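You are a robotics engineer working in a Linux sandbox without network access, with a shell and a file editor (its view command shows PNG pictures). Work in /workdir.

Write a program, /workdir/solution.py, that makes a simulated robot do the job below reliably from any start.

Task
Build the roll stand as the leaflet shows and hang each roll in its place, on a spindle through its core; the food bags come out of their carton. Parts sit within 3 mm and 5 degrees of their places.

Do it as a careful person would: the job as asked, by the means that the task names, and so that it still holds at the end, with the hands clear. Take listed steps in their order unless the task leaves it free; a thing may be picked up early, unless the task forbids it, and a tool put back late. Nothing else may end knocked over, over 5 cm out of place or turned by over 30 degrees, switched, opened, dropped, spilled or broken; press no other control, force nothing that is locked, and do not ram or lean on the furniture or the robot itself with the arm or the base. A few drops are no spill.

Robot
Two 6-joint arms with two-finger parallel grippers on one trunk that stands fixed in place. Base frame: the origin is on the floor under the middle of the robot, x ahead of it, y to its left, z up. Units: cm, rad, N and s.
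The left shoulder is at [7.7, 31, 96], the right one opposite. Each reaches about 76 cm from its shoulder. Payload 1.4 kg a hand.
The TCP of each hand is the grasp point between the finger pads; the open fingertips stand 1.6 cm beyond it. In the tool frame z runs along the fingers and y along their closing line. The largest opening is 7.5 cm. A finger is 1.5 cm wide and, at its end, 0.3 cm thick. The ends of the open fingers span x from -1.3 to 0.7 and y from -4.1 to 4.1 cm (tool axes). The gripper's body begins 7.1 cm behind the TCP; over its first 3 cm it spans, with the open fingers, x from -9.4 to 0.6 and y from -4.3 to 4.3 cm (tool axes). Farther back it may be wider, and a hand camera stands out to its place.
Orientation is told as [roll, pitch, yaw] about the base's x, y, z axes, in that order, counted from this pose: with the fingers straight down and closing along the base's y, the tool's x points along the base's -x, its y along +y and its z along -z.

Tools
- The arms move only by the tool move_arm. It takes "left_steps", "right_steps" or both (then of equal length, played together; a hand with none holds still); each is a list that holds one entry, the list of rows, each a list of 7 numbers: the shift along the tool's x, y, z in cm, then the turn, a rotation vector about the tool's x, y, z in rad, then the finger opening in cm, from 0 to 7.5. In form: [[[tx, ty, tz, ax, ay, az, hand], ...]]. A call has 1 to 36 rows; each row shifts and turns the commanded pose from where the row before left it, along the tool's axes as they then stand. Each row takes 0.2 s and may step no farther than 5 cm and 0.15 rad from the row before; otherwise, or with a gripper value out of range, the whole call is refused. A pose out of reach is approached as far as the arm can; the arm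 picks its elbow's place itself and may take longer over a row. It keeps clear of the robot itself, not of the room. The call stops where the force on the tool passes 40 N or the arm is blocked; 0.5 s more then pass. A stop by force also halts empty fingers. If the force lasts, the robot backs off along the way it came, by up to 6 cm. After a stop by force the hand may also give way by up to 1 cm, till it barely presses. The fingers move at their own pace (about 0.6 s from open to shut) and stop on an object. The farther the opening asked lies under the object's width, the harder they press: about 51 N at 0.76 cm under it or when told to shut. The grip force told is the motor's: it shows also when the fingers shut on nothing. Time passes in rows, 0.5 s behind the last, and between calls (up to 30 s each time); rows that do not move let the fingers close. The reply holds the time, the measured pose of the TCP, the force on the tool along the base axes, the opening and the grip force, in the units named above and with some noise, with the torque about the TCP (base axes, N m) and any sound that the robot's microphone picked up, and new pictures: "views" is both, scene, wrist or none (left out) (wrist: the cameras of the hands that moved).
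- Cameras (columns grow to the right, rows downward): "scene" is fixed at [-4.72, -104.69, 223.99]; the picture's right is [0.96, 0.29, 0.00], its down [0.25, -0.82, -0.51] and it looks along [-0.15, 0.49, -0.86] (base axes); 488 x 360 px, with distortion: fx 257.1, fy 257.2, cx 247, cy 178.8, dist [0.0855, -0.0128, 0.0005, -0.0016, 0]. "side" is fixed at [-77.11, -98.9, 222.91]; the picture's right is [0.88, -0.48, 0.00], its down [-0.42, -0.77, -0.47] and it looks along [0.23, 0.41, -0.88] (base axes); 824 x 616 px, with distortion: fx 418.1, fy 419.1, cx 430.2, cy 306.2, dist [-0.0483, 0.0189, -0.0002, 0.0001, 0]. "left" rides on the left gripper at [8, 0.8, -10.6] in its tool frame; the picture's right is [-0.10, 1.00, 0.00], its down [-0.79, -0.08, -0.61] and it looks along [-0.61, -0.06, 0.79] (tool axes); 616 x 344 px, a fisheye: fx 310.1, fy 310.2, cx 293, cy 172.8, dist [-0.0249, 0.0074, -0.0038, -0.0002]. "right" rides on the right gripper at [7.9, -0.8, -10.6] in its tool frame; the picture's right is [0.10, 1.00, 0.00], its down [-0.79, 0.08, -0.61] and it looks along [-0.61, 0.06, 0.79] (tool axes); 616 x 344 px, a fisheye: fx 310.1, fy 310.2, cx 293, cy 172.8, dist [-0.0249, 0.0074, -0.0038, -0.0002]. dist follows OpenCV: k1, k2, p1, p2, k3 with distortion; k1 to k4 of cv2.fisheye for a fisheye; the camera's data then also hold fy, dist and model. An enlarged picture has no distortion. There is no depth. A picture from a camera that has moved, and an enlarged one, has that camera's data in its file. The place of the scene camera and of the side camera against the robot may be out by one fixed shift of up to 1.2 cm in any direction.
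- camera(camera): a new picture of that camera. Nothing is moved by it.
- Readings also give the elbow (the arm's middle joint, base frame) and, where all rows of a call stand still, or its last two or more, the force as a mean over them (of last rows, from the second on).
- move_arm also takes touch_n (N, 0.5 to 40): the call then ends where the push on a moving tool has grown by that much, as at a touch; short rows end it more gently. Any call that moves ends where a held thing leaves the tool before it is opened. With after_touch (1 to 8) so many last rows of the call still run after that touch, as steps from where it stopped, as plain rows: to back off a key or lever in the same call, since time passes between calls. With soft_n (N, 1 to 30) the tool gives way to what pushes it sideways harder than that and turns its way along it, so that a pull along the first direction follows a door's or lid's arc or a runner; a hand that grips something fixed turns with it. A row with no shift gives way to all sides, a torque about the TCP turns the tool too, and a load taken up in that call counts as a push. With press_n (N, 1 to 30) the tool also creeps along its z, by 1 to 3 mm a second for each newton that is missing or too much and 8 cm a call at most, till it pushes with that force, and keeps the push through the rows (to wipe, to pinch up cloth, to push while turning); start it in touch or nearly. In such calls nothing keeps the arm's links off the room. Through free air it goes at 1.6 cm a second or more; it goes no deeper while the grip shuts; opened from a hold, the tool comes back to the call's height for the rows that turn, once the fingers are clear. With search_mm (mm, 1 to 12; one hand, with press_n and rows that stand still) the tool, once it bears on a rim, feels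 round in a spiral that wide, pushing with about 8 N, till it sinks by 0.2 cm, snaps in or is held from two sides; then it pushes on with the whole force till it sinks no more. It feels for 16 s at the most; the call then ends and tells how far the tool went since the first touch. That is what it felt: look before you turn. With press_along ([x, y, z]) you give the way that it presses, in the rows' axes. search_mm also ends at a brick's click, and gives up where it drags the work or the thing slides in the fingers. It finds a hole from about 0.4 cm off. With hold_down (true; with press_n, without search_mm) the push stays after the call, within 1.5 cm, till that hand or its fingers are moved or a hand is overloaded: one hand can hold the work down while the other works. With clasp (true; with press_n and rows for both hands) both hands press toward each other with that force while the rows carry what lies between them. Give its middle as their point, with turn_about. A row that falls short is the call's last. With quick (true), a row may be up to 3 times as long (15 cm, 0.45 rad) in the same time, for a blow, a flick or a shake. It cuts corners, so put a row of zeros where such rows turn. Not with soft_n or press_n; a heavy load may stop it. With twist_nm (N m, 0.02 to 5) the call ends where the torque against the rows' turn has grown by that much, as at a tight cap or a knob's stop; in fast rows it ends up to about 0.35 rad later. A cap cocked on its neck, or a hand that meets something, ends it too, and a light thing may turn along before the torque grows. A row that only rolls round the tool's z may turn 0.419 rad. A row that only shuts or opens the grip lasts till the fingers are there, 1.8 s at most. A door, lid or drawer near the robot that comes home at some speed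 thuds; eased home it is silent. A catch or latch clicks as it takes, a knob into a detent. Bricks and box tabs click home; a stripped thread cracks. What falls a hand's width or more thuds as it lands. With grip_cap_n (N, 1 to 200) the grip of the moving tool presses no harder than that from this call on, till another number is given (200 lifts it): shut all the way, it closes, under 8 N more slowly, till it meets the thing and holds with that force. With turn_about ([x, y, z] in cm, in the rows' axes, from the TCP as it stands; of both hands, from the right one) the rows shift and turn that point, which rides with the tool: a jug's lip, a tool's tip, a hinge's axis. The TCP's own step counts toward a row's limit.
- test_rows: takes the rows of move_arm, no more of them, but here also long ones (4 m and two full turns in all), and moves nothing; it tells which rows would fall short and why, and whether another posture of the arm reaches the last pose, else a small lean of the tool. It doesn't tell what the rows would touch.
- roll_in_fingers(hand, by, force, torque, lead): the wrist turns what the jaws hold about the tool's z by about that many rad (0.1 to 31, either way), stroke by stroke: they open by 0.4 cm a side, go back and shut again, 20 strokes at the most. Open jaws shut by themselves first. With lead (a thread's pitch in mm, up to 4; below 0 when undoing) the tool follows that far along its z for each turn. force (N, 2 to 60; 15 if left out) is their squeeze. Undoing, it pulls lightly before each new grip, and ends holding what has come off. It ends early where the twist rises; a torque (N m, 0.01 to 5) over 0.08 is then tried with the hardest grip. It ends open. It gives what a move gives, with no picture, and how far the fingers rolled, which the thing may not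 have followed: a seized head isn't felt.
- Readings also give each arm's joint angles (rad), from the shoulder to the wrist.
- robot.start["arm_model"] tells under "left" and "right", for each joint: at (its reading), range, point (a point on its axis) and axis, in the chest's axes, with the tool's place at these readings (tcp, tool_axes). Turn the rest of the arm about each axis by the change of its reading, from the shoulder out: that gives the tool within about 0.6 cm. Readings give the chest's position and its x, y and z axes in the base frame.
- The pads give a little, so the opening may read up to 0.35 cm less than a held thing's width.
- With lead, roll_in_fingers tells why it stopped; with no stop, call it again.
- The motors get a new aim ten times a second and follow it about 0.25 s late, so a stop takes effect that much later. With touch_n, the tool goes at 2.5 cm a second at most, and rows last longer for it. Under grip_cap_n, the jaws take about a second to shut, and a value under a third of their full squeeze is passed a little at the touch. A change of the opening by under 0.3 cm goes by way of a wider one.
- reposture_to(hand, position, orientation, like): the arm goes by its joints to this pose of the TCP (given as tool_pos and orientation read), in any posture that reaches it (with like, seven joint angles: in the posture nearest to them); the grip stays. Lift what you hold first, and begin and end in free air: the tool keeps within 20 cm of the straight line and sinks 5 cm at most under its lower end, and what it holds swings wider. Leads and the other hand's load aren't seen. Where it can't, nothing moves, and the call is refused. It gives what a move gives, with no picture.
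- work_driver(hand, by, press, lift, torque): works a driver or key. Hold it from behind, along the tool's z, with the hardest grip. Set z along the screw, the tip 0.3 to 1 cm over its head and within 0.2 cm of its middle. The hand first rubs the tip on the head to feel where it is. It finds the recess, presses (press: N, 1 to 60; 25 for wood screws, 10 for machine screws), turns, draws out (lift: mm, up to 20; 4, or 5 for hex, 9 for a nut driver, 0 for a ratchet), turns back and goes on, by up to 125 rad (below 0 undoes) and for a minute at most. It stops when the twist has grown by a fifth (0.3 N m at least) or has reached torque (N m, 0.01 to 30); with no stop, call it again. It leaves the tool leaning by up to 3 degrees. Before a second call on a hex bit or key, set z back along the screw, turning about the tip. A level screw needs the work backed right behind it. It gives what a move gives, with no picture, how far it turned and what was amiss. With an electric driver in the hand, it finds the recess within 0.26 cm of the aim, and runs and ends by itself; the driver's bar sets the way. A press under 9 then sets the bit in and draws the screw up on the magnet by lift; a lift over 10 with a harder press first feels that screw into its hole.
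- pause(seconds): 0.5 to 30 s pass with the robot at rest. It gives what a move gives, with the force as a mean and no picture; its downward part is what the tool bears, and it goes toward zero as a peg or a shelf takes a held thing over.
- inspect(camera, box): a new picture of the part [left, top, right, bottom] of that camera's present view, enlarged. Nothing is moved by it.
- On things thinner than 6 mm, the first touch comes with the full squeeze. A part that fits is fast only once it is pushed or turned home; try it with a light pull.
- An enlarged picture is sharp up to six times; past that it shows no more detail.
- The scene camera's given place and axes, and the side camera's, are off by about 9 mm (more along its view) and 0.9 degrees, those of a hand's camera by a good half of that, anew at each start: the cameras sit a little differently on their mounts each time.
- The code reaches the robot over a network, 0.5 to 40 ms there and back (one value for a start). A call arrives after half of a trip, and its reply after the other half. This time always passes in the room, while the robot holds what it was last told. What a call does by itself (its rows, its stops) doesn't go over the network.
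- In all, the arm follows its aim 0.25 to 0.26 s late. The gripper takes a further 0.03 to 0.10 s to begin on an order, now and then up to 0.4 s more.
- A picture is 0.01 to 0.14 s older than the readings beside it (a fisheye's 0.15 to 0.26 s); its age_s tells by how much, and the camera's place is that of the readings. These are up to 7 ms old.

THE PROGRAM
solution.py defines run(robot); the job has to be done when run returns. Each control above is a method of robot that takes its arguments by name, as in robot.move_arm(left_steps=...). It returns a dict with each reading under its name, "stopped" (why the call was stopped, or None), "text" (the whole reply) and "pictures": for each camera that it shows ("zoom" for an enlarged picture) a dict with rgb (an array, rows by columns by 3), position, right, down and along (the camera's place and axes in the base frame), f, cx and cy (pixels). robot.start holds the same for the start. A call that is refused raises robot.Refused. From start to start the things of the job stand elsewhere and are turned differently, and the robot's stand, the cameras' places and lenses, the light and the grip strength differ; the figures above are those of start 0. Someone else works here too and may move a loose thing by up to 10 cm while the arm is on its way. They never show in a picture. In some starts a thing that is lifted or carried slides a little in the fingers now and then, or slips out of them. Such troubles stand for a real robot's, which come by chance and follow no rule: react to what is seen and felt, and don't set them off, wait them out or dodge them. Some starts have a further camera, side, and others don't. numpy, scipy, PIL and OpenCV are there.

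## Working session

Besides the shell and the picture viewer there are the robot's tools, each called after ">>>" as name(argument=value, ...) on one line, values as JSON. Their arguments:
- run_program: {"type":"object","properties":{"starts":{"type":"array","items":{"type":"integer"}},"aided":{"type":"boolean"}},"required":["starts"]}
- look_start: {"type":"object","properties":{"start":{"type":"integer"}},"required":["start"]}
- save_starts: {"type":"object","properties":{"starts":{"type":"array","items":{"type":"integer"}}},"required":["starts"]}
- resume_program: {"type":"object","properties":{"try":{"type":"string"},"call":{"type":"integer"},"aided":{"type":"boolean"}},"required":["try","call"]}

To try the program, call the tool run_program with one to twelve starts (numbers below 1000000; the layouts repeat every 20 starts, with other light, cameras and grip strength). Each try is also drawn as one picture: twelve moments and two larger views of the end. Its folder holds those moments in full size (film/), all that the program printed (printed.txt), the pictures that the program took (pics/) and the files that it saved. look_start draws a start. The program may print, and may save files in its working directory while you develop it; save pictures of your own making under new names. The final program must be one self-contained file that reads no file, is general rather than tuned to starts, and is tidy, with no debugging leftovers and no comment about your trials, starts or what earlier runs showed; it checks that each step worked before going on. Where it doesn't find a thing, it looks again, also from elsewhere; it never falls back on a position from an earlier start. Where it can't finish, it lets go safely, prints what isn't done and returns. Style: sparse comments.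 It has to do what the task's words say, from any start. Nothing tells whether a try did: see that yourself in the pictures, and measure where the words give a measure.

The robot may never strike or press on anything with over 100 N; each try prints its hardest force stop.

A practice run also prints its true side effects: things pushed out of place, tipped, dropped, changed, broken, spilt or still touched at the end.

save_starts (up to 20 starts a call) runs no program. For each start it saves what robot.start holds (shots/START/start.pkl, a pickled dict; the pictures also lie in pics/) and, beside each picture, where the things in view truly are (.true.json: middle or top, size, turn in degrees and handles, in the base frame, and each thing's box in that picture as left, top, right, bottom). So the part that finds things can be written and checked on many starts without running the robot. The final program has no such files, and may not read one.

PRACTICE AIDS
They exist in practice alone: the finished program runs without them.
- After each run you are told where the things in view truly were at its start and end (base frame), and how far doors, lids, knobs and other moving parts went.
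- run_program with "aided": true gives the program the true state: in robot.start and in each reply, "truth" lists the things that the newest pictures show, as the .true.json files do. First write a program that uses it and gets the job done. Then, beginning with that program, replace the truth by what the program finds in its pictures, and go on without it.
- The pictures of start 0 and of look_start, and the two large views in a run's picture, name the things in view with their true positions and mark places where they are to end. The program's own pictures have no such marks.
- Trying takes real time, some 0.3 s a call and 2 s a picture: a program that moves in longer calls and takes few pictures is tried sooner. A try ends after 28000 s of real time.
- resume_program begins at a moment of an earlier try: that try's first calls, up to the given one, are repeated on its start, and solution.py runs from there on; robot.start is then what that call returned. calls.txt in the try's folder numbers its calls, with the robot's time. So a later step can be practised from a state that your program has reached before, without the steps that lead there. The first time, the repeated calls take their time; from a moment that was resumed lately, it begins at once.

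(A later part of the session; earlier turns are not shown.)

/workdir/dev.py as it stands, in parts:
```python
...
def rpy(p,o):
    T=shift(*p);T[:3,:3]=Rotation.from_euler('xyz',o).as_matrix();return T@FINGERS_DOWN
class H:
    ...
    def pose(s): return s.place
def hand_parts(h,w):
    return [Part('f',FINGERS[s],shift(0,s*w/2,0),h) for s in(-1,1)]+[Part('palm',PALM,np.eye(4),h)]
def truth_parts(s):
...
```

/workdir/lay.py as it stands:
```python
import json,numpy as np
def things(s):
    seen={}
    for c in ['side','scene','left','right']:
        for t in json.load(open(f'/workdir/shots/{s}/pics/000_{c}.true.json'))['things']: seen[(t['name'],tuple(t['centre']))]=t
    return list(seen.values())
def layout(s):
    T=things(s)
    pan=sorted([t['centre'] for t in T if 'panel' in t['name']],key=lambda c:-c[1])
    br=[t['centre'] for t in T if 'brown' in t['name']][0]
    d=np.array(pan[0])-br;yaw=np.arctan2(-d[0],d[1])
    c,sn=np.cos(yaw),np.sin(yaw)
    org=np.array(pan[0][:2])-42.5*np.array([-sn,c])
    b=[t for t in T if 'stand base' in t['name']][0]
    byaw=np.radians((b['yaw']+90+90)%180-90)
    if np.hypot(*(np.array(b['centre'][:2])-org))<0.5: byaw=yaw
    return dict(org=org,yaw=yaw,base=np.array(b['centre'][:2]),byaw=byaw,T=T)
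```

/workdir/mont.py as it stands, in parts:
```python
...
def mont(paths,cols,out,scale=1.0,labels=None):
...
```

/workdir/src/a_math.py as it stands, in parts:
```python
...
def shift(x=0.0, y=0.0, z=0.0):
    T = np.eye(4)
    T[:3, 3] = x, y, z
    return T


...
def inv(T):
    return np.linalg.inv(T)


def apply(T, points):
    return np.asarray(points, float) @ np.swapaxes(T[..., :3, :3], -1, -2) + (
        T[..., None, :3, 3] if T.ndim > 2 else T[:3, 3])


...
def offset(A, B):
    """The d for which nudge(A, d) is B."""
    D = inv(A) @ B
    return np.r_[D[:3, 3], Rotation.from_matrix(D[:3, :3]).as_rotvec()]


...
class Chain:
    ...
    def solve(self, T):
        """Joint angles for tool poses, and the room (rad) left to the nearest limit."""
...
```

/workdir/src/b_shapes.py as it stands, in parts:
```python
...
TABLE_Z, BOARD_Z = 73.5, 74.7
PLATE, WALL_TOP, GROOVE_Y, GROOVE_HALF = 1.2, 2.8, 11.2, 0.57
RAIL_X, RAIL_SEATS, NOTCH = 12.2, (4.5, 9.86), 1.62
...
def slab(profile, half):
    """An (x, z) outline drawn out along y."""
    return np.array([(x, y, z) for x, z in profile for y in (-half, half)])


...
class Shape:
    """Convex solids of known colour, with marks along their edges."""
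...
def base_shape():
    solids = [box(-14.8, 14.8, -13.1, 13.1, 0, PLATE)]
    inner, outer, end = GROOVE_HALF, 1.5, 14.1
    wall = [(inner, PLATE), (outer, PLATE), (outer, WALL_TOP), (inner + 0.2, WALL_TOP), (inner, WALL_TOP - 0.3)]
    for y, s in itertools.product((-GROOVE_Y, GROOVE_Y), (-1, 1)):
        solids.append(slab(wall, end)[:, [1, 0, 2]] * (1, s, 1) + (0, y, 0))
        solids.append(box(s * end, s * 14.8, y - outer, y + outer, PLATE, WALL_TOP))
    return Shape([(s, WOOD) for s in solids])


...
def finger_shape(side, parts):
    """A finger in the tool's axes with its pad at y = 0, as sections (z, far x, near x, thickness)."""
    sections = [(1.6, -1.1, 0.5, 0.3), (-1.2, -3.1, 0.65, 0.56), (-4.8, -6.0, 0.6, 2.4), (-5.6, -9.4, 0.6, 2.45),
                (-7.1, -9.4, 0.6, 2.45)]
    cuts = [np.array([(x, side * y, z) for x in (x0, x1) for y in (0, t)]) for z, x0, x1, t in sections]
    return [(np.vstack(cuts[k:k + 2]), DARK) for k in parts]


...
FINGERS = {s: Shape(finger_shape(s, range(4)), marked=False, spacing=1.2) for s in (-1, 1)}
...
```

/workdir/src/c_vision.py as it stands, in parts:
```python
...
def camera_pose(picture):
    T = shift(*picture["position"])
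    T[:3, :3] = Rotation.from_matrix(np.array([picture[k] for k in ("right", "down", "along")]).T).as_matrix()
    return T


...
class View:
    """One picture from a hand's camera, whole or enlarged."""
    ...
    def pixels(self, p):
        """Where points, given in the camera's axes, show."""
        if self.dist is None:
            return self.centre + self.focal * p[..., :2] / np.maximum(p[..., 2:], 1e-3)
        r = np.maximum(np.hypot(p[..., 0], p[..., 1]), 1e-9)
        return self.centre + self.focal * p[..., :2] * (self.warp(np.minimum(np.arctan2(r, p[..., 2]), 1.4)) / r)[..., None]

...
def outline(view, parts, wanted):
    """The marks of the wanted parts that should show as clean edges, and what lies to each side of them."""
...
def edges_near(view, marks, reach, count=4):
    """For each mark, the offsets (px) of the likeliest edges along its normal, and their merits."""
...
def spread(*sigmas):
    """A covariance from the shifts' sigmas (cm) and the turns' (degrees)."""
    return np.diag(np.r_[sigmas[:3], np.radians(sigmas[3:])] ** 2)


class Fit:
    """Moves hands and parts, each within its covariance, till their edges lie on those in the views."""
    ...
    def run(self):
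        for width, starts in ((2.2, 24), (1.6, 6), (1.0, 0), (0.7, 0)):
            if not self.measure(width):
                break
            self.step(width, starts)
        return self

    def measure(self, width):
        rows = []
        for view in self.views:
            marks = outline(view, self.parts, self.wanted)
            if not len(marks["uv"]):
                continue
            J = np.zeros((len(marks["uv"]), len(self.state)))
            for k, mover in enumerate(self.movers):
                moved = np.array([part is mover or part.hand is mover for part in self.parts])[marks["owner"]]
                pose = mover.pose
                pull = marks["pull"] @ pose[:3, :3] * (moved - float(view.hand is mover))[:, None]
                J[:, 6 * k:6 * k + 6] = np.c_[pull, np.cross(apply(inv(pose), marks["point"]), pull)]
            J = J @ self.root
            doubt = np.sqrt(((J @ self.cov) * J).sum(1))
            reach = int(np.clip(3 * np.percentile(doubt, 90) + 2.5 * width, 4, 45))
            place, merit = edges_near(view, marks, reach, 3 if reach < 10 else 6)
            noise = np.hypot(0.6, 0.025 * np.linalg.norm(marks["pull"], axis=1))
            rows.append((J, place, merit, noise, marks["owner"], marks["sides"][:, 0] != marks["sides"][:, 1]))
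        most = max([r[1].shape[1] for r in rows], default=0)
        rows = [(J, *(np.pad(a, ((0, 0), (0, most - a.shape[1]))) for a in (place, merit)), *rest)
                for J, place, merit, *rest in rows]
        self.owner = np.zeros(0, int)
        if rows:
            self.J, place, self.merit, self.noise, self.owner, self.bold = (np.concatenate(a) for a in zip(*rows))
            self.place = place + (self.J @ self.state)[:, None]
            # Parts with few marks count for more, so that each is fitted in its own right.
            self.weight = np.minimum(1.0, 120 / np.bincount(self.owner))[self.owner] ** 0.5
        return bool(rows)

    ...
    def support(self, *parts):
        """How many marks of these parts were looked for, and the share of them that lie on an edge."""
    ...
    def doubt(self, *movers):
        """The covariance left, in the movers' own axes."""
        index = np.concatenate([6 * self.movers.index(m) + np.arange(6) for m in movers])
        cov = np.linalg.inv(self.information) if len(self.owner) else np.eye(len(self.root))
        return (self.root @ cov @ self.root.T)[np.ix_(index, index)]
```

View /workdir/v/a.png

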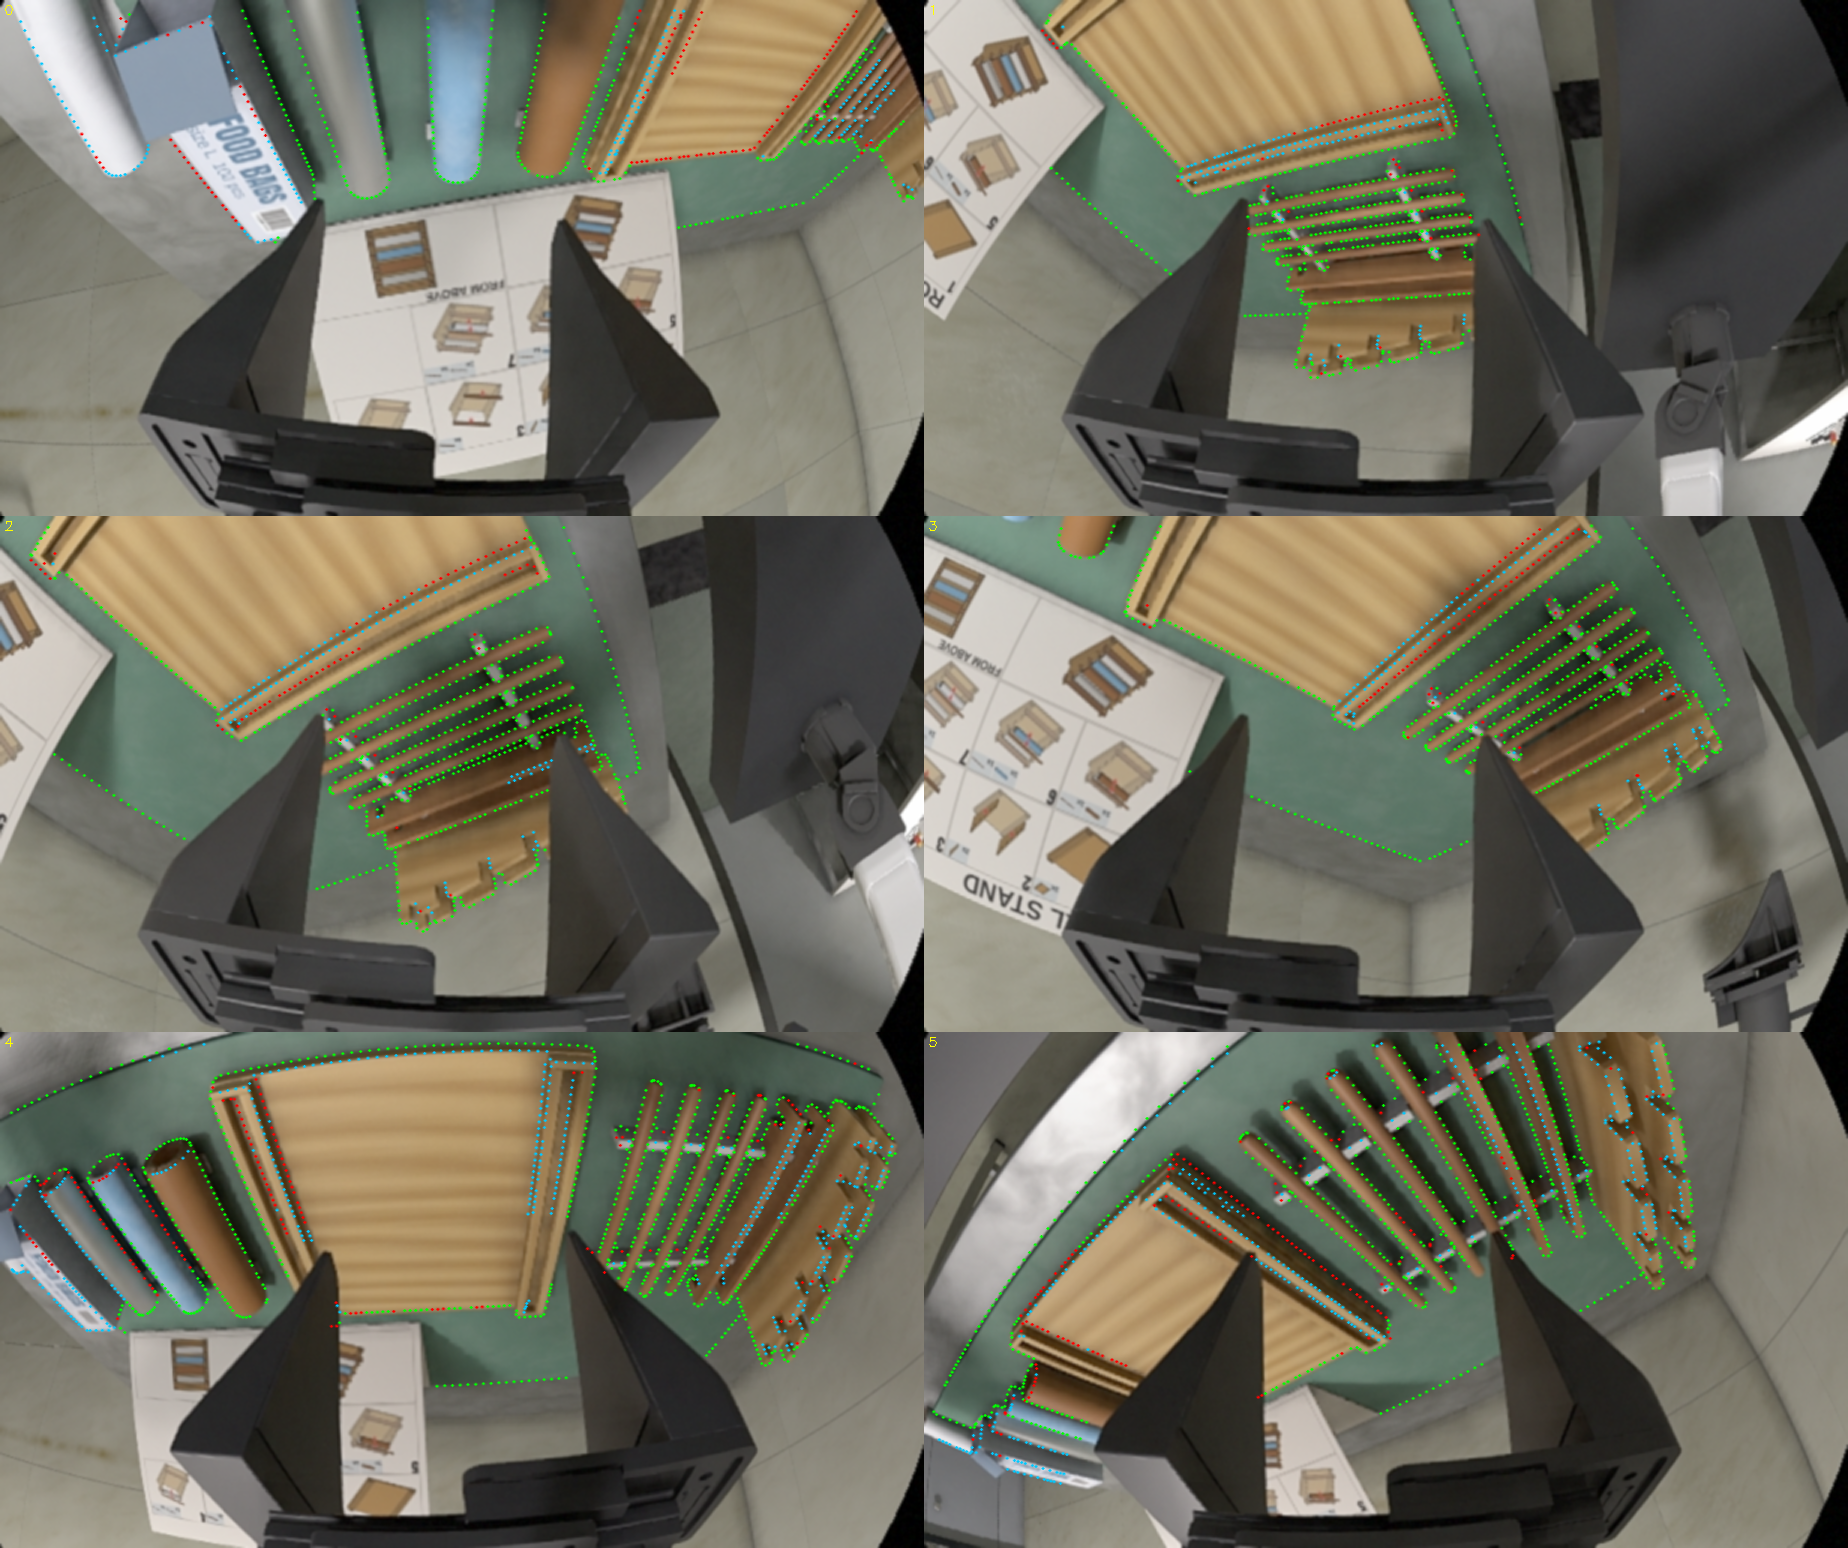

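```bash
cd /workdir && cat zm.py mont.py base0.py; ls runs/00[3-7]*/pics | grep png | tr '\n' ' '; python3 zm.py 007 4 0.7
```

```text
import cv2,glob,sys
from mont import mont
# zm.py run cols scale [idx...] : montage of zoom pictures turned upright
fs=sorted(glob.glob(glob.glob(f'runs/{sys.argv[1]}_*')[0]+'/pics/*zoom.png'))
if len(sys.argv)>4: fs=[fs[int(i)] for i in sys.argv[4:]]
mont([cv2.rotate(cv2.imread(f),cv2.ROTATE_180) for f in fs],int(sys.argv[2]),'v/a.png',float(sys.argv[3]),[f.split('/')[-1] for f in fs])
import sys,cv2,numpy as np
def mont(paths,cols,out,scale=1.0,labels=None):
    ims=[cv2.imread(p) if isinstance(p,str) else p for p in paths]
    ims=[cv2.resize(i,None,fx=scale,fy=scale,interpolation=cv2.INTER_CUBIC if scale>1 else cv2.INTER_AREA) for i in ims]
    h=max(i.shape[0] for i in ims);w=max(i.shape[1] for i in ims)
    rows=(len(ims)+cols-1)//cols
    M=np.zeros((rows*h,cols*w,3),np.uint8)
    for k,i in enumerate(ims):
        r,c=divmod(k,cols);M[r*h:r*h+i.shape[0],c*w:c*w+i.shape[1]]=i
        lab=labels[k] if labels else (paths[k].split('/')[-1] if isinstance(paths[k],str) else str(k))
        cv2.putText(M,lab,(c*w+4,r*h+14),cv2.FONT_HERSHEY_SIMPLEX,0.45,(0,255,255),1)
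    cv2.imwrite(out,M)
if __name__=='__main__':
    mont(sys.argv[4:],int(sys.argv[2]),sys.argv[1],float(sys.argv[3]))
import numpy as np, cv2, pickle
from scipy.spatial.transform import Rotation as Rot
R0=np.diag([-1.,1,-1])
def rpy(r,p,y): return Rot.from_euler('xyz',[r,p,y]).as_matrix()@R0
def pose(rd,h): return np.array(rd[h+'_tool_pos'],float), rpy(*rd[h+'_orientation'])
def rows_to(p,R,p1,R1,g,step=4.0,rs=0.13,nmin=1):
    rv=Rot.from_matrix(R.T@R1).as_rotvec()
    n=int(max(nmin,np.ceil(np.linalg.norm(p1-p)/step),np.ceil(np.linalg.norm(rv)/rs)))
    out=[];Rk=R
    for k in range(n):
        out.append([*map(float,Rk.T@((p1-p)/n)),*map(float,rv/n),g]);Rk=Rk@Rot.from_rotvec(rv/n).as_matrix()
    return out
def show(rd,h):
    print(round(rd['t'],1),h,rd[h+'_tool_pos'],rd[h+'_orientation'],'F',rd[h+'_force'],'w',rd[h+'_width'],'J',rd[h+'_joint angles'],rd['stopped'])
000_left.png 000_right.png 000_scene.png 000_side.png 001_right.png 002_zoom.png 003_right.png 004_zoom.png 005_right.png 007_right.png 008_zoom.png 009_zoom.png 000_left.png 000_right.png 000_scene.png 000_side.png 001_right.png 002_zoom.png 003_zoom.png 004_zoom.png 005_zoom.png 006_zoom.png 007_right.png 008_zoom.png 009_zoom.png 010_zoom.png 011_zoom.png 000_left.png 000_right.png 000_scene.png 000_side.png 002_left.png 003_zoom.png 004_left.png 006_zoom.png 007_left.png 008_zoom.png 009_left.png 010_zoom.png 013_right.png 014_zoom.png 015_right.png 016_zoom.png 000_left.png 000_right.png 000_scene.png 000_side.png 058_left.png 059_zoom.png 063_right.png 064_zoom.png 065_zoom.png 066_zoom.png 000_left.png 000_right.png 000_scene.png 000_side.png 005_left.png 006_zoom.png 007_zoom.png 008_zoom.png 009_zoom.png 010_zoom.png 012_left.png 014_zoom.png 015_zoom.png 016_left.png 017_zoom.png 
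```

View /workdir/v/a.png

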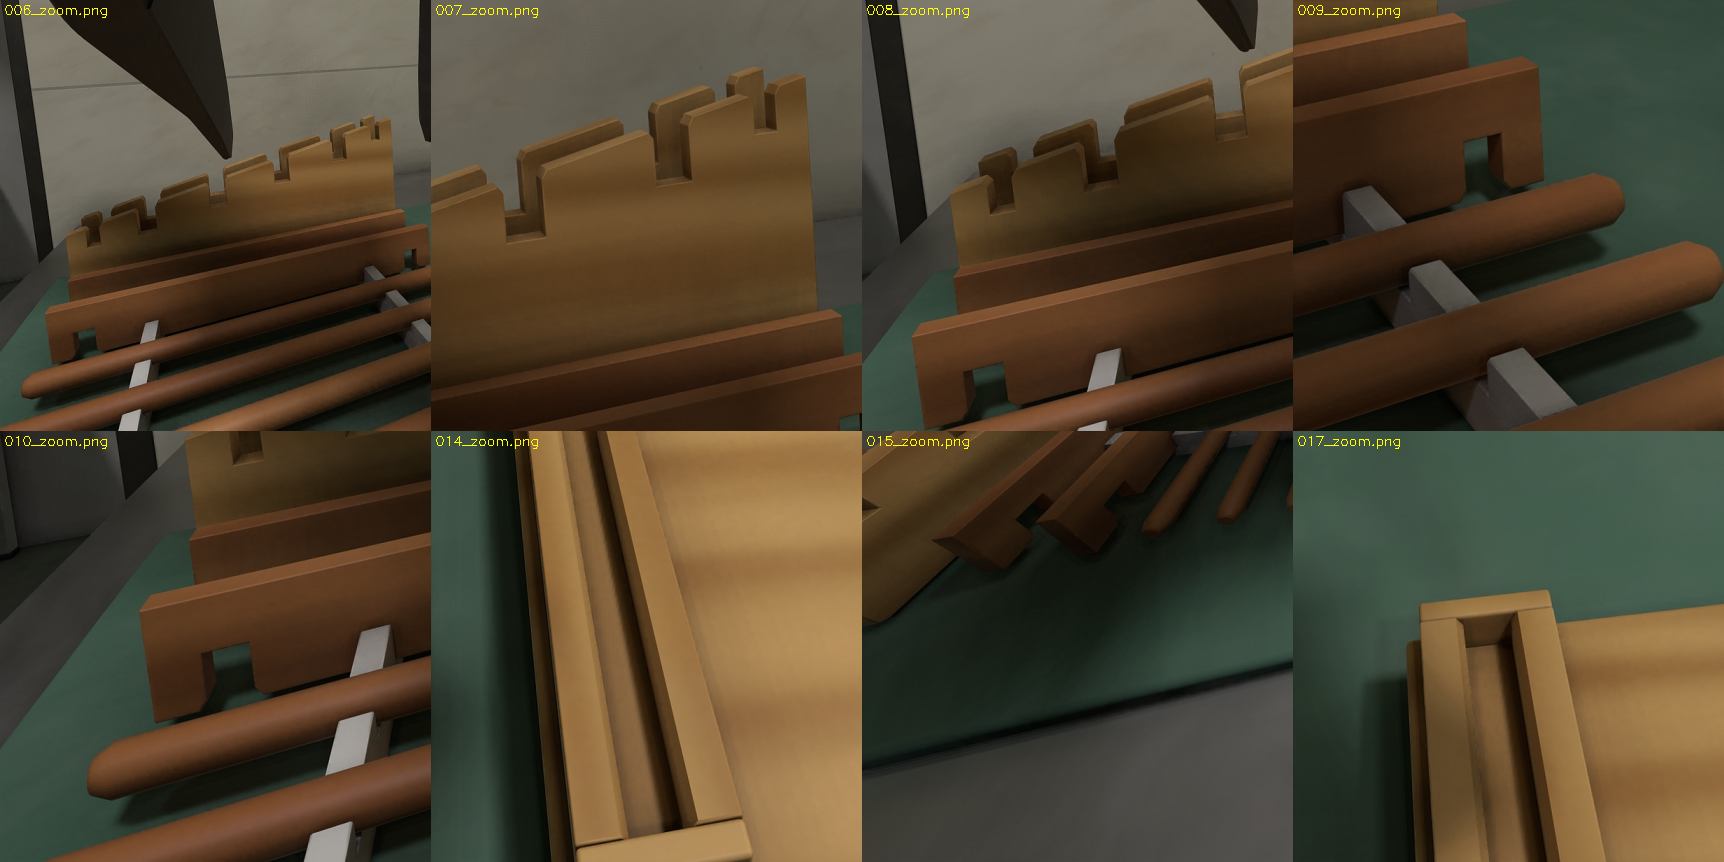

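```bash
cd /workdir && sed -i 's|self.weight = np.minimum(1.0, 120 / np.bincount(self.owner))\[self.owner\] \*\* 0.5|self.weight = np.minimum(1.0, 120 / np.bincount(self.owner)[self.owner]) ** 0.5|' src/c_vision.py && cat > t_cal.py <<'EOF'
from dev import *
import sys
# fit every calibration view against the true layout, save poses
out={}
for s in (3,4,12):
    C=pickle.load(open(f'runs/008_start{s}/cal.pkl','rb'));L=C['log'];P=truth_parts(s);res=[]
    W=[p for p in P if p.name not in('carton','base','rack')]
    for i,l in enumerate(L):
        h=l['h'];T=rpy(l['rd'][h+'_tool_pos'],l['rd'][h+'_orientation']);hd=H(T,inv(T)@camera_pose(l['pic']))
        v=View(l['pic'],hd);parts=P+hand_parts(hd,l['rd'][h+'_width'])
        for k in range(2): f=Fit([v],parts,P if k==0 else W,{hd:spread(.7,.7,.7,2.5,2.5,2.5)}).run()
        d=offset(T,hd.pose);res.append(dict(h=h,T=T,true=hd.pose,mount=hd.mount,cov=f.doubt(hd),sup=f.support(*W),cmd=l['cmd'],q=l['rd'][h+'_joint angles'],w=l['rd'][h+'_width']))
        print(s,i,h[0],d[:3],np.degrees(d[3:]),f.support(*W)[0],round(f.support(*W)[1],2),flush=True)
    out[s]=res
pickle.dump(out,open('calfit.pkl','wb'))
EOF
python3 t_cal.py > v/cal.txt; awk '$1==3 || $NF<0.75' v/cal.txt
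```

```text
3 0 r [0.23 0.21 0.55] [-0.8   1.59  0.71] 468 0.88
3 1 l [ 0.26 -0.25 -0.17] [-0.6  -1.93 -0.99] 658 0.9
3 2 r [0.21 0.16 0.57] [-0.86  1.6   0.74] 453 0.87
3 3 r [0.34 0.11 0.38] [-0.73  1.59  0.85] 472 0.89
3 4 r [0.28 0.18 0.51] [-0.79  1.55  0.8 ] 492 0.9
3 5 r [0.21 0.2  0.58] [-0.83  1.55  0.73] 465 0.88
3 6 r [ 0.78 -0.42  0.86] [0.79 2.31 1.32] 366 0.96
3 7 r [ 1.3  -0.77  0.61] [-0.18  2.44  0.88] 402 0.97
3 8 r [ 0.77 -0.81  0.71] [0.36 2.37 0.02] 337 0.81
3 9 r [ 0.78 -0.29  0.67] [-0.99  1.78  1.84] 518 0.89
3 10 r [ 0.38 -0.85  0.63] [1.8  1.5  1.02] 687 0.88
3 11 r [ 0.28 -1.45  1.05] [ 1.94  1.35 -0.18] 769 0.89
3 12 r [ 0.14 -0.61  0.78] [ 2.17 -0.04 -0.57] 277 0.81
3 13 r [ 1.16 -0.79  0.44] [-0.81  2.08  1.71] 277 0.95
3 14 r [ 0.8  -0.22  0.62] [-1.34  1.88  1.24] 281 0.95
3 15 r [-0.12 -0.7   0.53] [2.15 0.69 1.16] 379 0.9
3 16 r [ 0.57 -0.54  0.87] [1.08 1.86 0.3 ] 439 0.82
3 17 r [ 0.52 -0.19  0.62] [-0.33  2.19  1.35] 646 0.89
3 18 r [-0.27 -0.85  1.04] [ 2.23 -0.42 -0.24] 346 0.8
3 19 r [-0.21 -0.99  1.18] [ 2.51 -0.3  -0.2 ] 483 0.83
3 20 r [-0.19 -0.73  1.02] [ 1.91 -1.16 -0.64] 340 0.83
3 21 r [-0.38 -0.85  1.15] [ 2.31 -1.02 -0.13] 313 0.83
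3 22 r [0.21 0.21 0.58] [-0.75  1.57  0.74] 464 0.89
3 23 l [ 0.25 -0.27 -0.11] [-0.58 -1.96 -0.96] 608 0.91
3 24 l [ 0.15 -0.23 -0.13] [-0.48 -1.68 -0.99] 572 0.88
3 25 l [ 0.14 -0.23 -0.15] [-0.48 -1.64 -1.01] 584 0.91
3 26 l [ 0.24 -0.3  -0.17] [-0.61 -1.92 -0.92] 655 0.93
3 27 l [ 0.01 -0.5  -0.46] [ 0.41 -1.56 -1.16] 884 0.95
3 28 l [ 0.13 -0.64 -0.36] [ 0.52 -1.49 -1.13] 936 0.9
3 29 l [ 0.06 -0.63 -0.45] [-0.31 -1.67 -0.82] 837 0.95
3 30 l [ 0.05 -0.62 -0.34] [-1.09 -1.22 -0.98] 294 0.95
3 31 l [ 0.18 -0.66 -0.51] [ 0.75 -1.27 -1.34] 759 0.93
3 32 l [ 0.06 -0.76 -0.39] [-0.87 -1.31 -0.57] 256 0.96
3 33 l [-0.03 -0.63 -0.48] [-0.09 -1.58 -0.86] 577 0.95
3 34 l [ 0.02 -0.61 -0.45] [ 0.92 -0.86 -0.75] 578 0.93
3 35 l [ 0.04 -0.45 -0.42] [-0.   -1.67 -0.71] 668 0.95
3 36 l [-0.02 -0.62 -0.25] [-0.72 -1.41 -0.62] 679 0.97
3 37 l [ 0.37 -0.67 -0.31] [ 1.36 -0.55 -1.49] 478 0.93
3 38 l [-0.03 -0.81 -0.28] [-0.59 -1.6  -0.9 ] 499 0.99
3 39 l [ 0.06 -0.67 -0.35] [-0.69 -1.44 -0.92] 286 0.94
3 40 l [ 0.14 -0.67 -0.3 ] [ 0.3  -1.64 -0.59] 1041 0.9
3 41 l [ 0.1  -0.59 -0.34] [ 0.3  -1.65 -0.95] 966 0.88
3 42 l [-0.04 -0.58 -0.31] [-0.85 -1.18 -0.61] 519 0.97
3 43 l [ 0.21 -0.35 -0.19] [-0.6  -1.88 -0.75] 676 0.91
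12 9 r [0.15 0.16 0.04] [-0.17 -1.65  0.8 ] 697 0.74
```

```bash
cd /workdir && cat > t_base.py <<'EOF'
from dev import *
F=pickle.load(open('calfit.pkl','rb'))
def mk(pl=14.8,pw=13.1,pt=1.2,wo=1.5,wi=1.5,top=2.8,end=14.1,eo=14.8,ew=1.5,inner=.57,ch=.2,cd=.3):
    solids=[box(-pl,pl,-pw,pw,0,pt)]
    for sy in(-1,1):
        for s,o in((1,wo),(-1,wi)):
            wall=[(inner,pt),(o,pt),(o,top),(inner+ch,top),(inner,top-cd)]
            solids.append((slab(wall,end)[:,[1,0,2]]*(1,s,1)+(0,11.2,0))*(1,sy,1))
            solids.append(box(s*end,s*eo,sy*11.2-ew,sy*11.2+ew,pt,top))
    return Shape([(s,WOOD) for s in solids])
V=[]
for s in (3,4):
    L=pickle.load(open(f'runs/008_start{s}/cal.pkl','rb'))['log'];P=truth_parts(s)
    for i in list(range(6,22))+list(range(27,43)):
        r=F[s][i];hd=H(r['true'],r['mount'])
        if r['sup'][0]<400: continue
        V.append((View(L[i]['pic'],hd),P+hand_parts(hd,r['w']),P[3]))
print(len(V))
# residuals per edge: signed offset histogram in cm along the mark's pull
import collections
def per_edge(shape):
    acc=collections.defaultdict(list)
    for v,parts,b in V:
        b.shape=shape;m=outline(v,parts,[b]);pl,me=edges_near(v,m,6,1)
        p=apply(inv(b.pose),m['point']);pull=m['pull']@b.pose[:3,:3]
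        for q,u,d,w,sd in zip(p,pull,pl[:,0],me[:,0],m['sides']):
            if w<0.15: continue
            k=np.argmin(np.linalg.norm(shape.edge_marks[:,:3]-q,axis=1));t=np.abs(shape.edge_marks[k,3:]).argmax()
            key=tuple(np.round(np.abs(q),2) if 0 else [None if a==t else round(abs(q[a]),2) for a in range(3)])
            acc[key].append((*(u*np.sign(q+1e-9)),d))
    for k,a in sorted(acc.items(),key=lambda kv:-len(kv[1])):
        a=np.array(a)
        if len(a)<25: continue
        ax=[i for i in range(3) if k[i] is not None];A=a[:,ax];w=np.ones(len(a))
        for _ in range(30):
            x=np.linalg.solve(A.T@(A*w[:,None])+np.eye(2)*20,A.T@(w*a[:,3]));r=a[:,3]-A@x;w=1/(1+(r/.5)**2)**2
        print(k,len(a),'move',x,'inl',round((abs(r)<1).mean(),2),'raw inl',round((abs(a[:,3])<1).mean(),2),'sd',np.sqrt(np.diag(np.linalg.inv(A.T@(A*w[:,None])))).round(3))
import sys
per_edge(mk(**eval(sys.argv[1])))
EOF
python3 t_base.py "{}"
```

```text
43
(None, np.float64(12.7), np.float64(2.8)) 2212 move [-0.01 -0.  ] inl 0.95 raw inl 0.95 sd [0.01 0.01]
(np.float64(14.8), None, np.float64(1.2)) 1515 move [0.04 0.26] inl 0.96 raw inl 0.38 sd [0.01 0.01]
(None, np.float64(9.7), np.float64(1.2)) 1477 move [-0.07  0.39] inl 0.61 raw inl 0.29 sd [0.02 0.02]
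(None, np.float64(9.7), np.float64(2.8)) 1094 move [-0.04 -0.06] inl 0.92 raw inl 0.82 sd [0.02 0.02]
(None, np.float64(13.1), np.float64(0.0)) 715 move [-0.11  0.23] inl 0.84 raw inl 0.34 sd [0.02 0.04]
(np.float64(14.8), None, np.float64(0.0)) 572 move [-0.2  -0.09] inl 0.82 raw inl 0.29 sd [0.03 0.06]
(None, np.float64(11.77), np.float64(1.2)) 569 move [ 0.13 -0.22] inl 0.44 raw inl 0.39 sd [0.03 0.05]
(None, np.float64(10.63), np.float64(1.2)) 422 move [ 0.12 -0.26] inl 0.54 raw inl 0.19 sd [0.04 0.07]
(np.float64(14.8), None, np.float64(2.8)) 401 move [-0.04 -0.06] inl 0.98 raw inl 0.94 sd [0.01 0.01]
(None, np.float64(13.1), np.float64(1.2)) 386 move [0.01 0.14] inl 0.74 raw inl 0.73 sd [0.01 0.03]
(None, np.float64(10.43), np.float64(2.8)) 324 move [ 0.1  -0.01] inl 0.87 raw inl 0.71 sd [0.01 0.01]
(None, np.float64(10.63), np.float64(2.5)) 278 move [-0.02  0.18] inl 0.87 raw inl 0.61 sd [0.12 0.14]
(None, np.float64(12.7), np.float64(1.2)) 186 move [0.13 0.01] inl 0.62 raw inl 0.37 sd [0.04 0.1 ]
(np.float64(14.8), np.float64(9.7), None) 130 move [-0.    0.02] inl 0.72 raw inl 0.68 sd [0.03 0.03]
(None, np.float64(11.97), np.float64(2.8)) 121 move [-0.21 -0.1 ] inl 0.6 raw inl 0.35 sd [0.03 0.04]
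(np.float64(14.1), None, np.float64(2.8)) 118 move [ 0.08 -0.1 ] inl 0.95 raw inl 0.65 sd [0.02 0.04]
(None, np.float64(11.77), np.float64(2.5)) 108 move [-0.07  0.14] inl 0.69 raw inl 0.2 sd [0.12 0.14]
(np.float64(14.8), np.float64(12.7), None) 83 move [-0.08 -0.13] inl 0.59 raw inl 0.48 sd [0.04 0.04]
(np.float64(14.8), np.float64(13.1), None) 79 move [ 0.   -0.16] inl 0.82 raw inl 0.62 sd [0.04 0.05]
(np.float64(14.1), None, np.float64(1.2)) 33 move [0.23 0.31] inl 0.79 raw inl 0.15 sd [0.17 0.17]
(np.float64(14.1), np.float64(10.63), None) 25 move [0.07 0.03] inl 0.56 raw inl 0.6 sd [0.07 0.08]
```

```bash
cd /workdir && sed -i 's/round(abs(q\[a\]),2)/float(round(abs(q[a]),2))/' t_base.py && python3 t_base.py "dict(pt=1.4,end=14.15)"; python3 zm.py 005 3 0.9
```

```text
43
(None, 12.7, 2.8) 2151 move [-0.01 -0.  ] inl 0.95 raw inl 0.95 sd [0.01 0.01]
(14.8, None, 1.4) 1548 move [0.04 0.06] inl 0.96 raw inl 0.94 sd [0.01 0.01]
(None, 9.7, 1.4) 1451 move [-0.07  0.19] inl 0.63 raw inl 0.59 sd [0.02 0.02]
(None, 9.7, 2.8) 1069 move [-0.04 -0.07] inl 0.93 raw inl 0.82 sd [0.02 0.02]
(None, 13.1, 0.0) 715 move [-0.11  0.23] inl 0.84 raw inl 0.34 sd [0.02 0.04]
(None, 11.77, 1.4) 661 move [0.03 0.12] inl 0.57 raw inl 0.56 sd [0.05 0.09]
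(14.8, None, 0.0) 572 move [-0.2  -0.09] inl 0.82 raw inl 0.29 sd [0.03 0.06]
(None, 13.1, 1.4) 409 move [-0.   -0.07] inl 0.66 raw inl 0.69 sd [0.01 0.03]
(14.8, None, 2.8) 401 move [-0.04 -0.06] inl 0.98 raw inl 0.94 sd [0.01 0.01]
(None, 10.63, 1.4) 401 move [ 0.18 -0.08] inl 0.35 raw inl 0.33 sd [0.07 0.12]
(None, 10.43, 2.8) 315 move [ 0.1  -0.01] inl 0.87 raw inl 0.7 sd [0.01 0.01]
(None, 12.7, 1.4) 170 move [0.17 0.01] inl 0.52 raw inl 0.2 sd [0.08 0.17]
(None, 11.97, 2.8) 159 move [-0.22  0.18] inl 0.63 raw inl 0.31 sd [0.02 0.03]
(None, 10.63, 2.5) 130 move [0.02 0.15] inl 0.97 raw inl 0.65 sd [0.18 0.19]
(14.8, 9.7, None) 125 move [-0.01  0.04] inl 0.73 raw inl 0.72 sd [0.03 0.03]
(14.15, None, 2.8) 102 move [ 0.03 -0.08] inl 0.94 raw inl 0.87 sd [0.02 0.04]
(14.8, 13.1, None) 87 move [ 0.03 -0.18] inl 0.8 raw inl 0.63 sd [0.03 0.04]
(14.8, 12.7, None) 82 move [-0.07 -0.13] inl 0.66 raw inl 0.52 sd [0.03 0.04]
(None, 11.77, 2.5) 61 move [-0.06  0.14] inl 0.93 raw inl 0.39 sd [0.11 0.13]
(14.15, None, 1.4) 33 move [0.12 0.2 ] inl 0.85 raw inl 0.12 sd [0.12 0.12]
(14.15, 11.77, None) 29 move [ 0.05 -0.15] inl 0.72 raw inl 0.48 sd [0.07 0.07]
```

View /workdir/v/a.png

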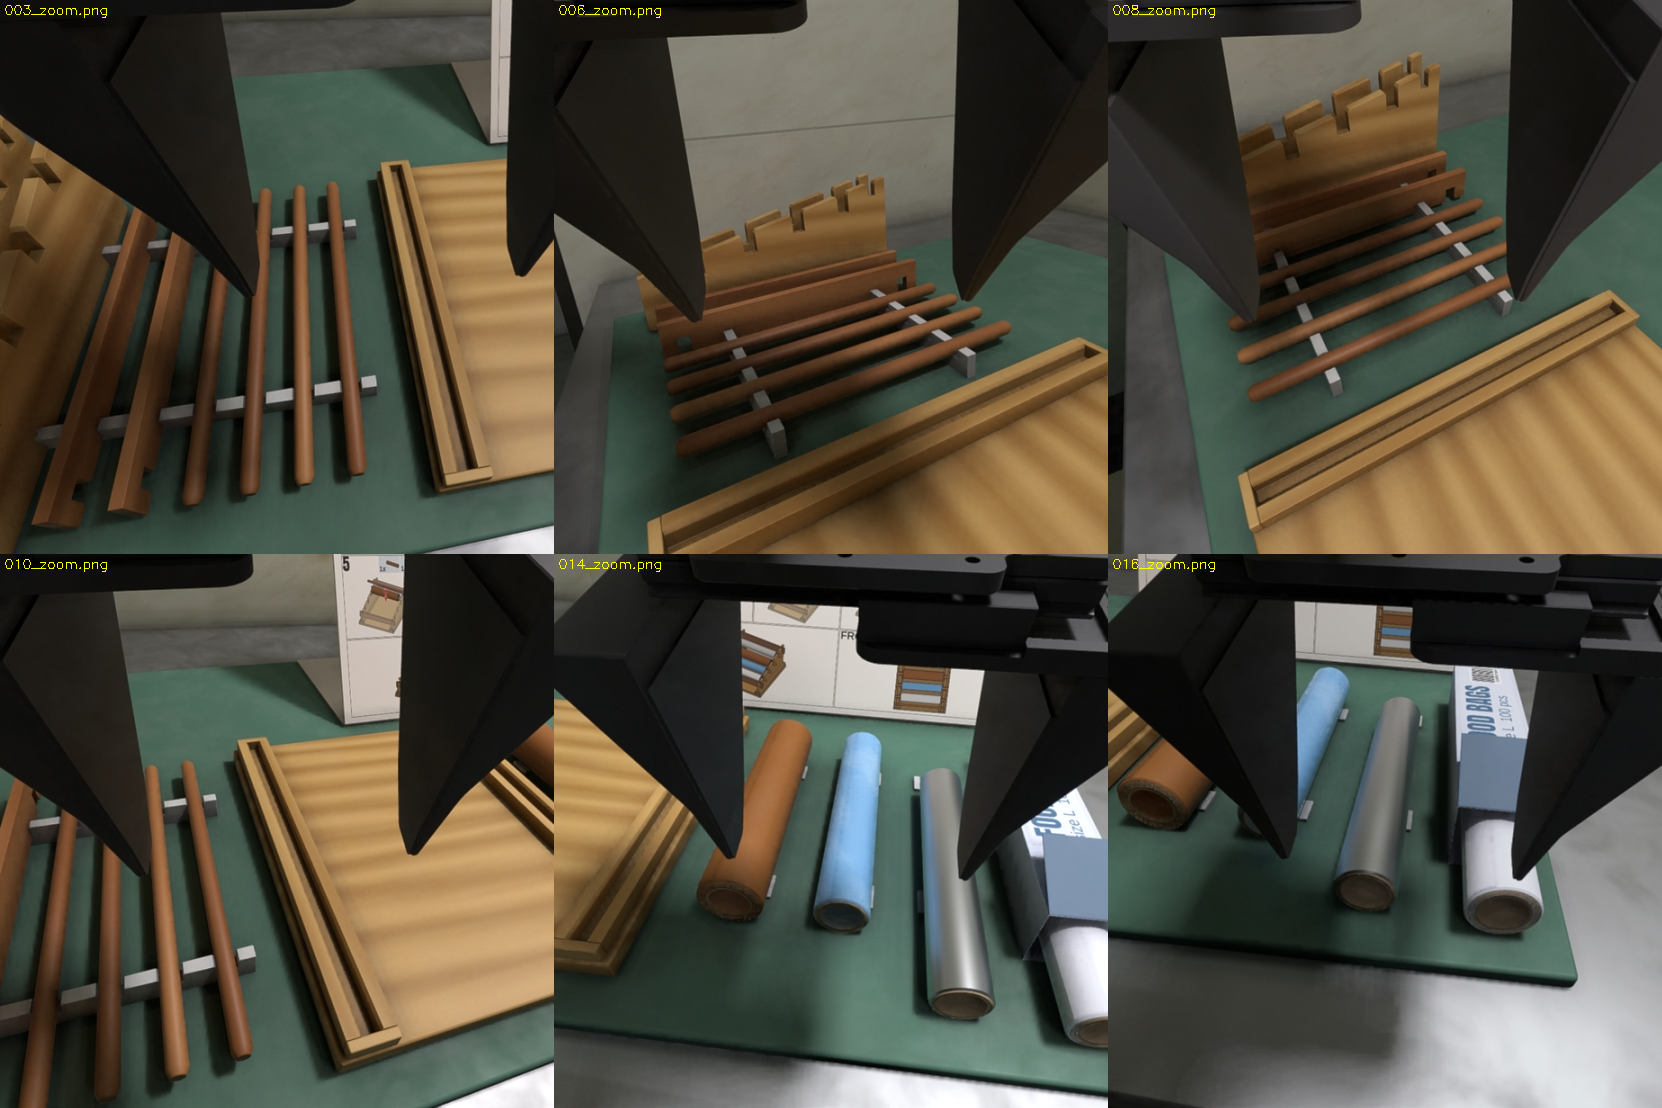

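```bash
cd /workdir && sed -i 's/^PLATE, WALL_TOP, GROOVE_Y, GROOVE_HALF = 1.2,/PLATE, WALL_TOP, GROOVE_Y, GROOVE_HALF = 1.4,/; s/solids = \[box(-14.8, 14.8, -13.1, 13.1, 0, PLATE)\]/solids = [box(-14.8, 14.8, -13.1, 13.1, 0.3, PLATE)]/; s/inner, outer, end = GROOVE_HALF, 1.5, 14.1$/inner, outer, end = GROOVE_HALF, 1.5, 14.15/' src/b_shapes.py && cat t_fing.py && cat > t_f2.py <<'EOF'
from dev import *
ims=[]
for s in (3,4,12):
    L=pickle.load(open(f'runs/008_start{s}/cal.pkl','rb'))['log']
    for i in (0,3,27,24):
        l=L[i];h=l['h'];T=rpy(l['rd'][h+'_tool_pos'],l['rd'][h+'_orientation']);M=inv(T)@camera_pose(l['pic']);hd=H(T,M);w=l['rd'][h+'_width']
        v=View(l['pic'],hd)
        im=cv2.resize((255*(l['pic']['rgb'][...,::-1]/255)**.6).astype(np.uint8),None,fx=3,fy=3,interpolation=cv2.INTER_CUBIC)
        for sd in(-1,1):
            p=apply(inv(M)@shift(0,sd*w/2,0),FINGERS[sd].skin if 0 else Shape(finger_shape(sd,range(4)),spacing=.2).edge_marks[:,:3])
            for uv in v.pixels(p): cv2.circle(im,tuple(((uv+.5)*3).astype(int)),1,(0,255,255),-1)
        ims.append(im[330:,350:1500]);print(s,h,w,M[:3,3])
mont(ims,3,'v/a.png',.6)
EOF
python3 t_f2.py
```

```text
exec(open('src/a_math.py').read())
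import pickle
np.set_printoptions(precision=2,suppress=True)
L=pickle.load(open('runs/008_start4/cal.pkl','rb'))['log']
def rpy(p,o):
    T=shift(*p);T[:3,:3]=Rotation.from_euler('xyz',o).as_matrix();return T@FINGERS_DOWN
def camT(p):
    T=np.eye(4);T[:3,:3]=np.array([p['right'],p['down'],p['along']]).T;T[:3,3]=p['position'];return T
def ray(p,u,v):
    K=np.array([[p['f'],0,p['cx']],[0,p['fy'],p['cy']],[0,0,1]])
    return unit(np.r_[cv2.fisheye.undistortPoints(np.array([[[u,v]]],float),K,np.array(p['dist']))[0,0],1])
for i in (5,6,7,30,31):
    l=L[i];h=l['h'];print(h,(inv(rpy(l['rd'][h+'_tool_pos'],l['rd'][h+'_orientation']))@camT(l['pic'])).round(3)[:3].ravel())
l=L[5];M=inv(rpy(l['rd']['right_tool_pos'],l['rd']['right_orientation']))@camT(l['pic'])
W=[7.52,4.51,1.2,0.02]
for name,sg,pts in [('tipL',-1,[(326,66),(1288,70),(459,563),(1386,566)]),('knee',-1,[(272,132),(1250,130),(432,620),(1366,622)]),('sh',-1,[(130,260),(1108,272),(300,783),(1243,792)]),('base',-1,[(87,350),(1068,372),(274,880),(1224,895)]),
  ('tipR',1,[(652,93),(1493,87),(523,568),(1396,566)]),('baseR',1,[(860,351),(1690,358),(701,855),(1558,852)]),('innerR',1,[(766,364),(1582,362),(576,850)]),('shR',1,[(843,313),(1680,325),(692,812),(1548,812)]),('slider',-1,[(480,385),(1482,388),(690,868),(1628,868)])]:
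    A=np.zeros((3,3));b=np.zeros(3)
    for w,(x,y) in zip(W,pts):
        d=M[:3,:3]@ray(l['pic'],50+(x%900)/2-.25,100+(y%488)/2-.25);o=M[:3,3]-[0,sg*w/2,0]
        Pm=np.eye(3)-np.outer(d,d);A+=Pm;b+=Pm@o
    print(name,np.linalg.solve(A,b))
3 right 7.52 [  7.99  -0.74 -10.55]
3 right 1.25 [  8.    -0.74 -10.55]
3 left 7.5 [  8.     0.81 -10.78]
3 left 1.2 [  8.03   0.8  -10.75]
4 right 7.52 [  7.87  -0.79 -10.54]
4 right 1.2 [  7.86  -0.82 -10.55]
4 left 7.49 [  7.8    0.81 -10.77]
4 left 1.2 [  7.84   0.78 -10.77]
12 right 7.53 [  7.98  -0.86 -10.54]
12 right 1.19 [  8.    -0.86 -10.52]
12 left 7.49 [  7.83   0.73 -10.73]
12 left 1.22 [  7.95   0.67 -10.76]
```

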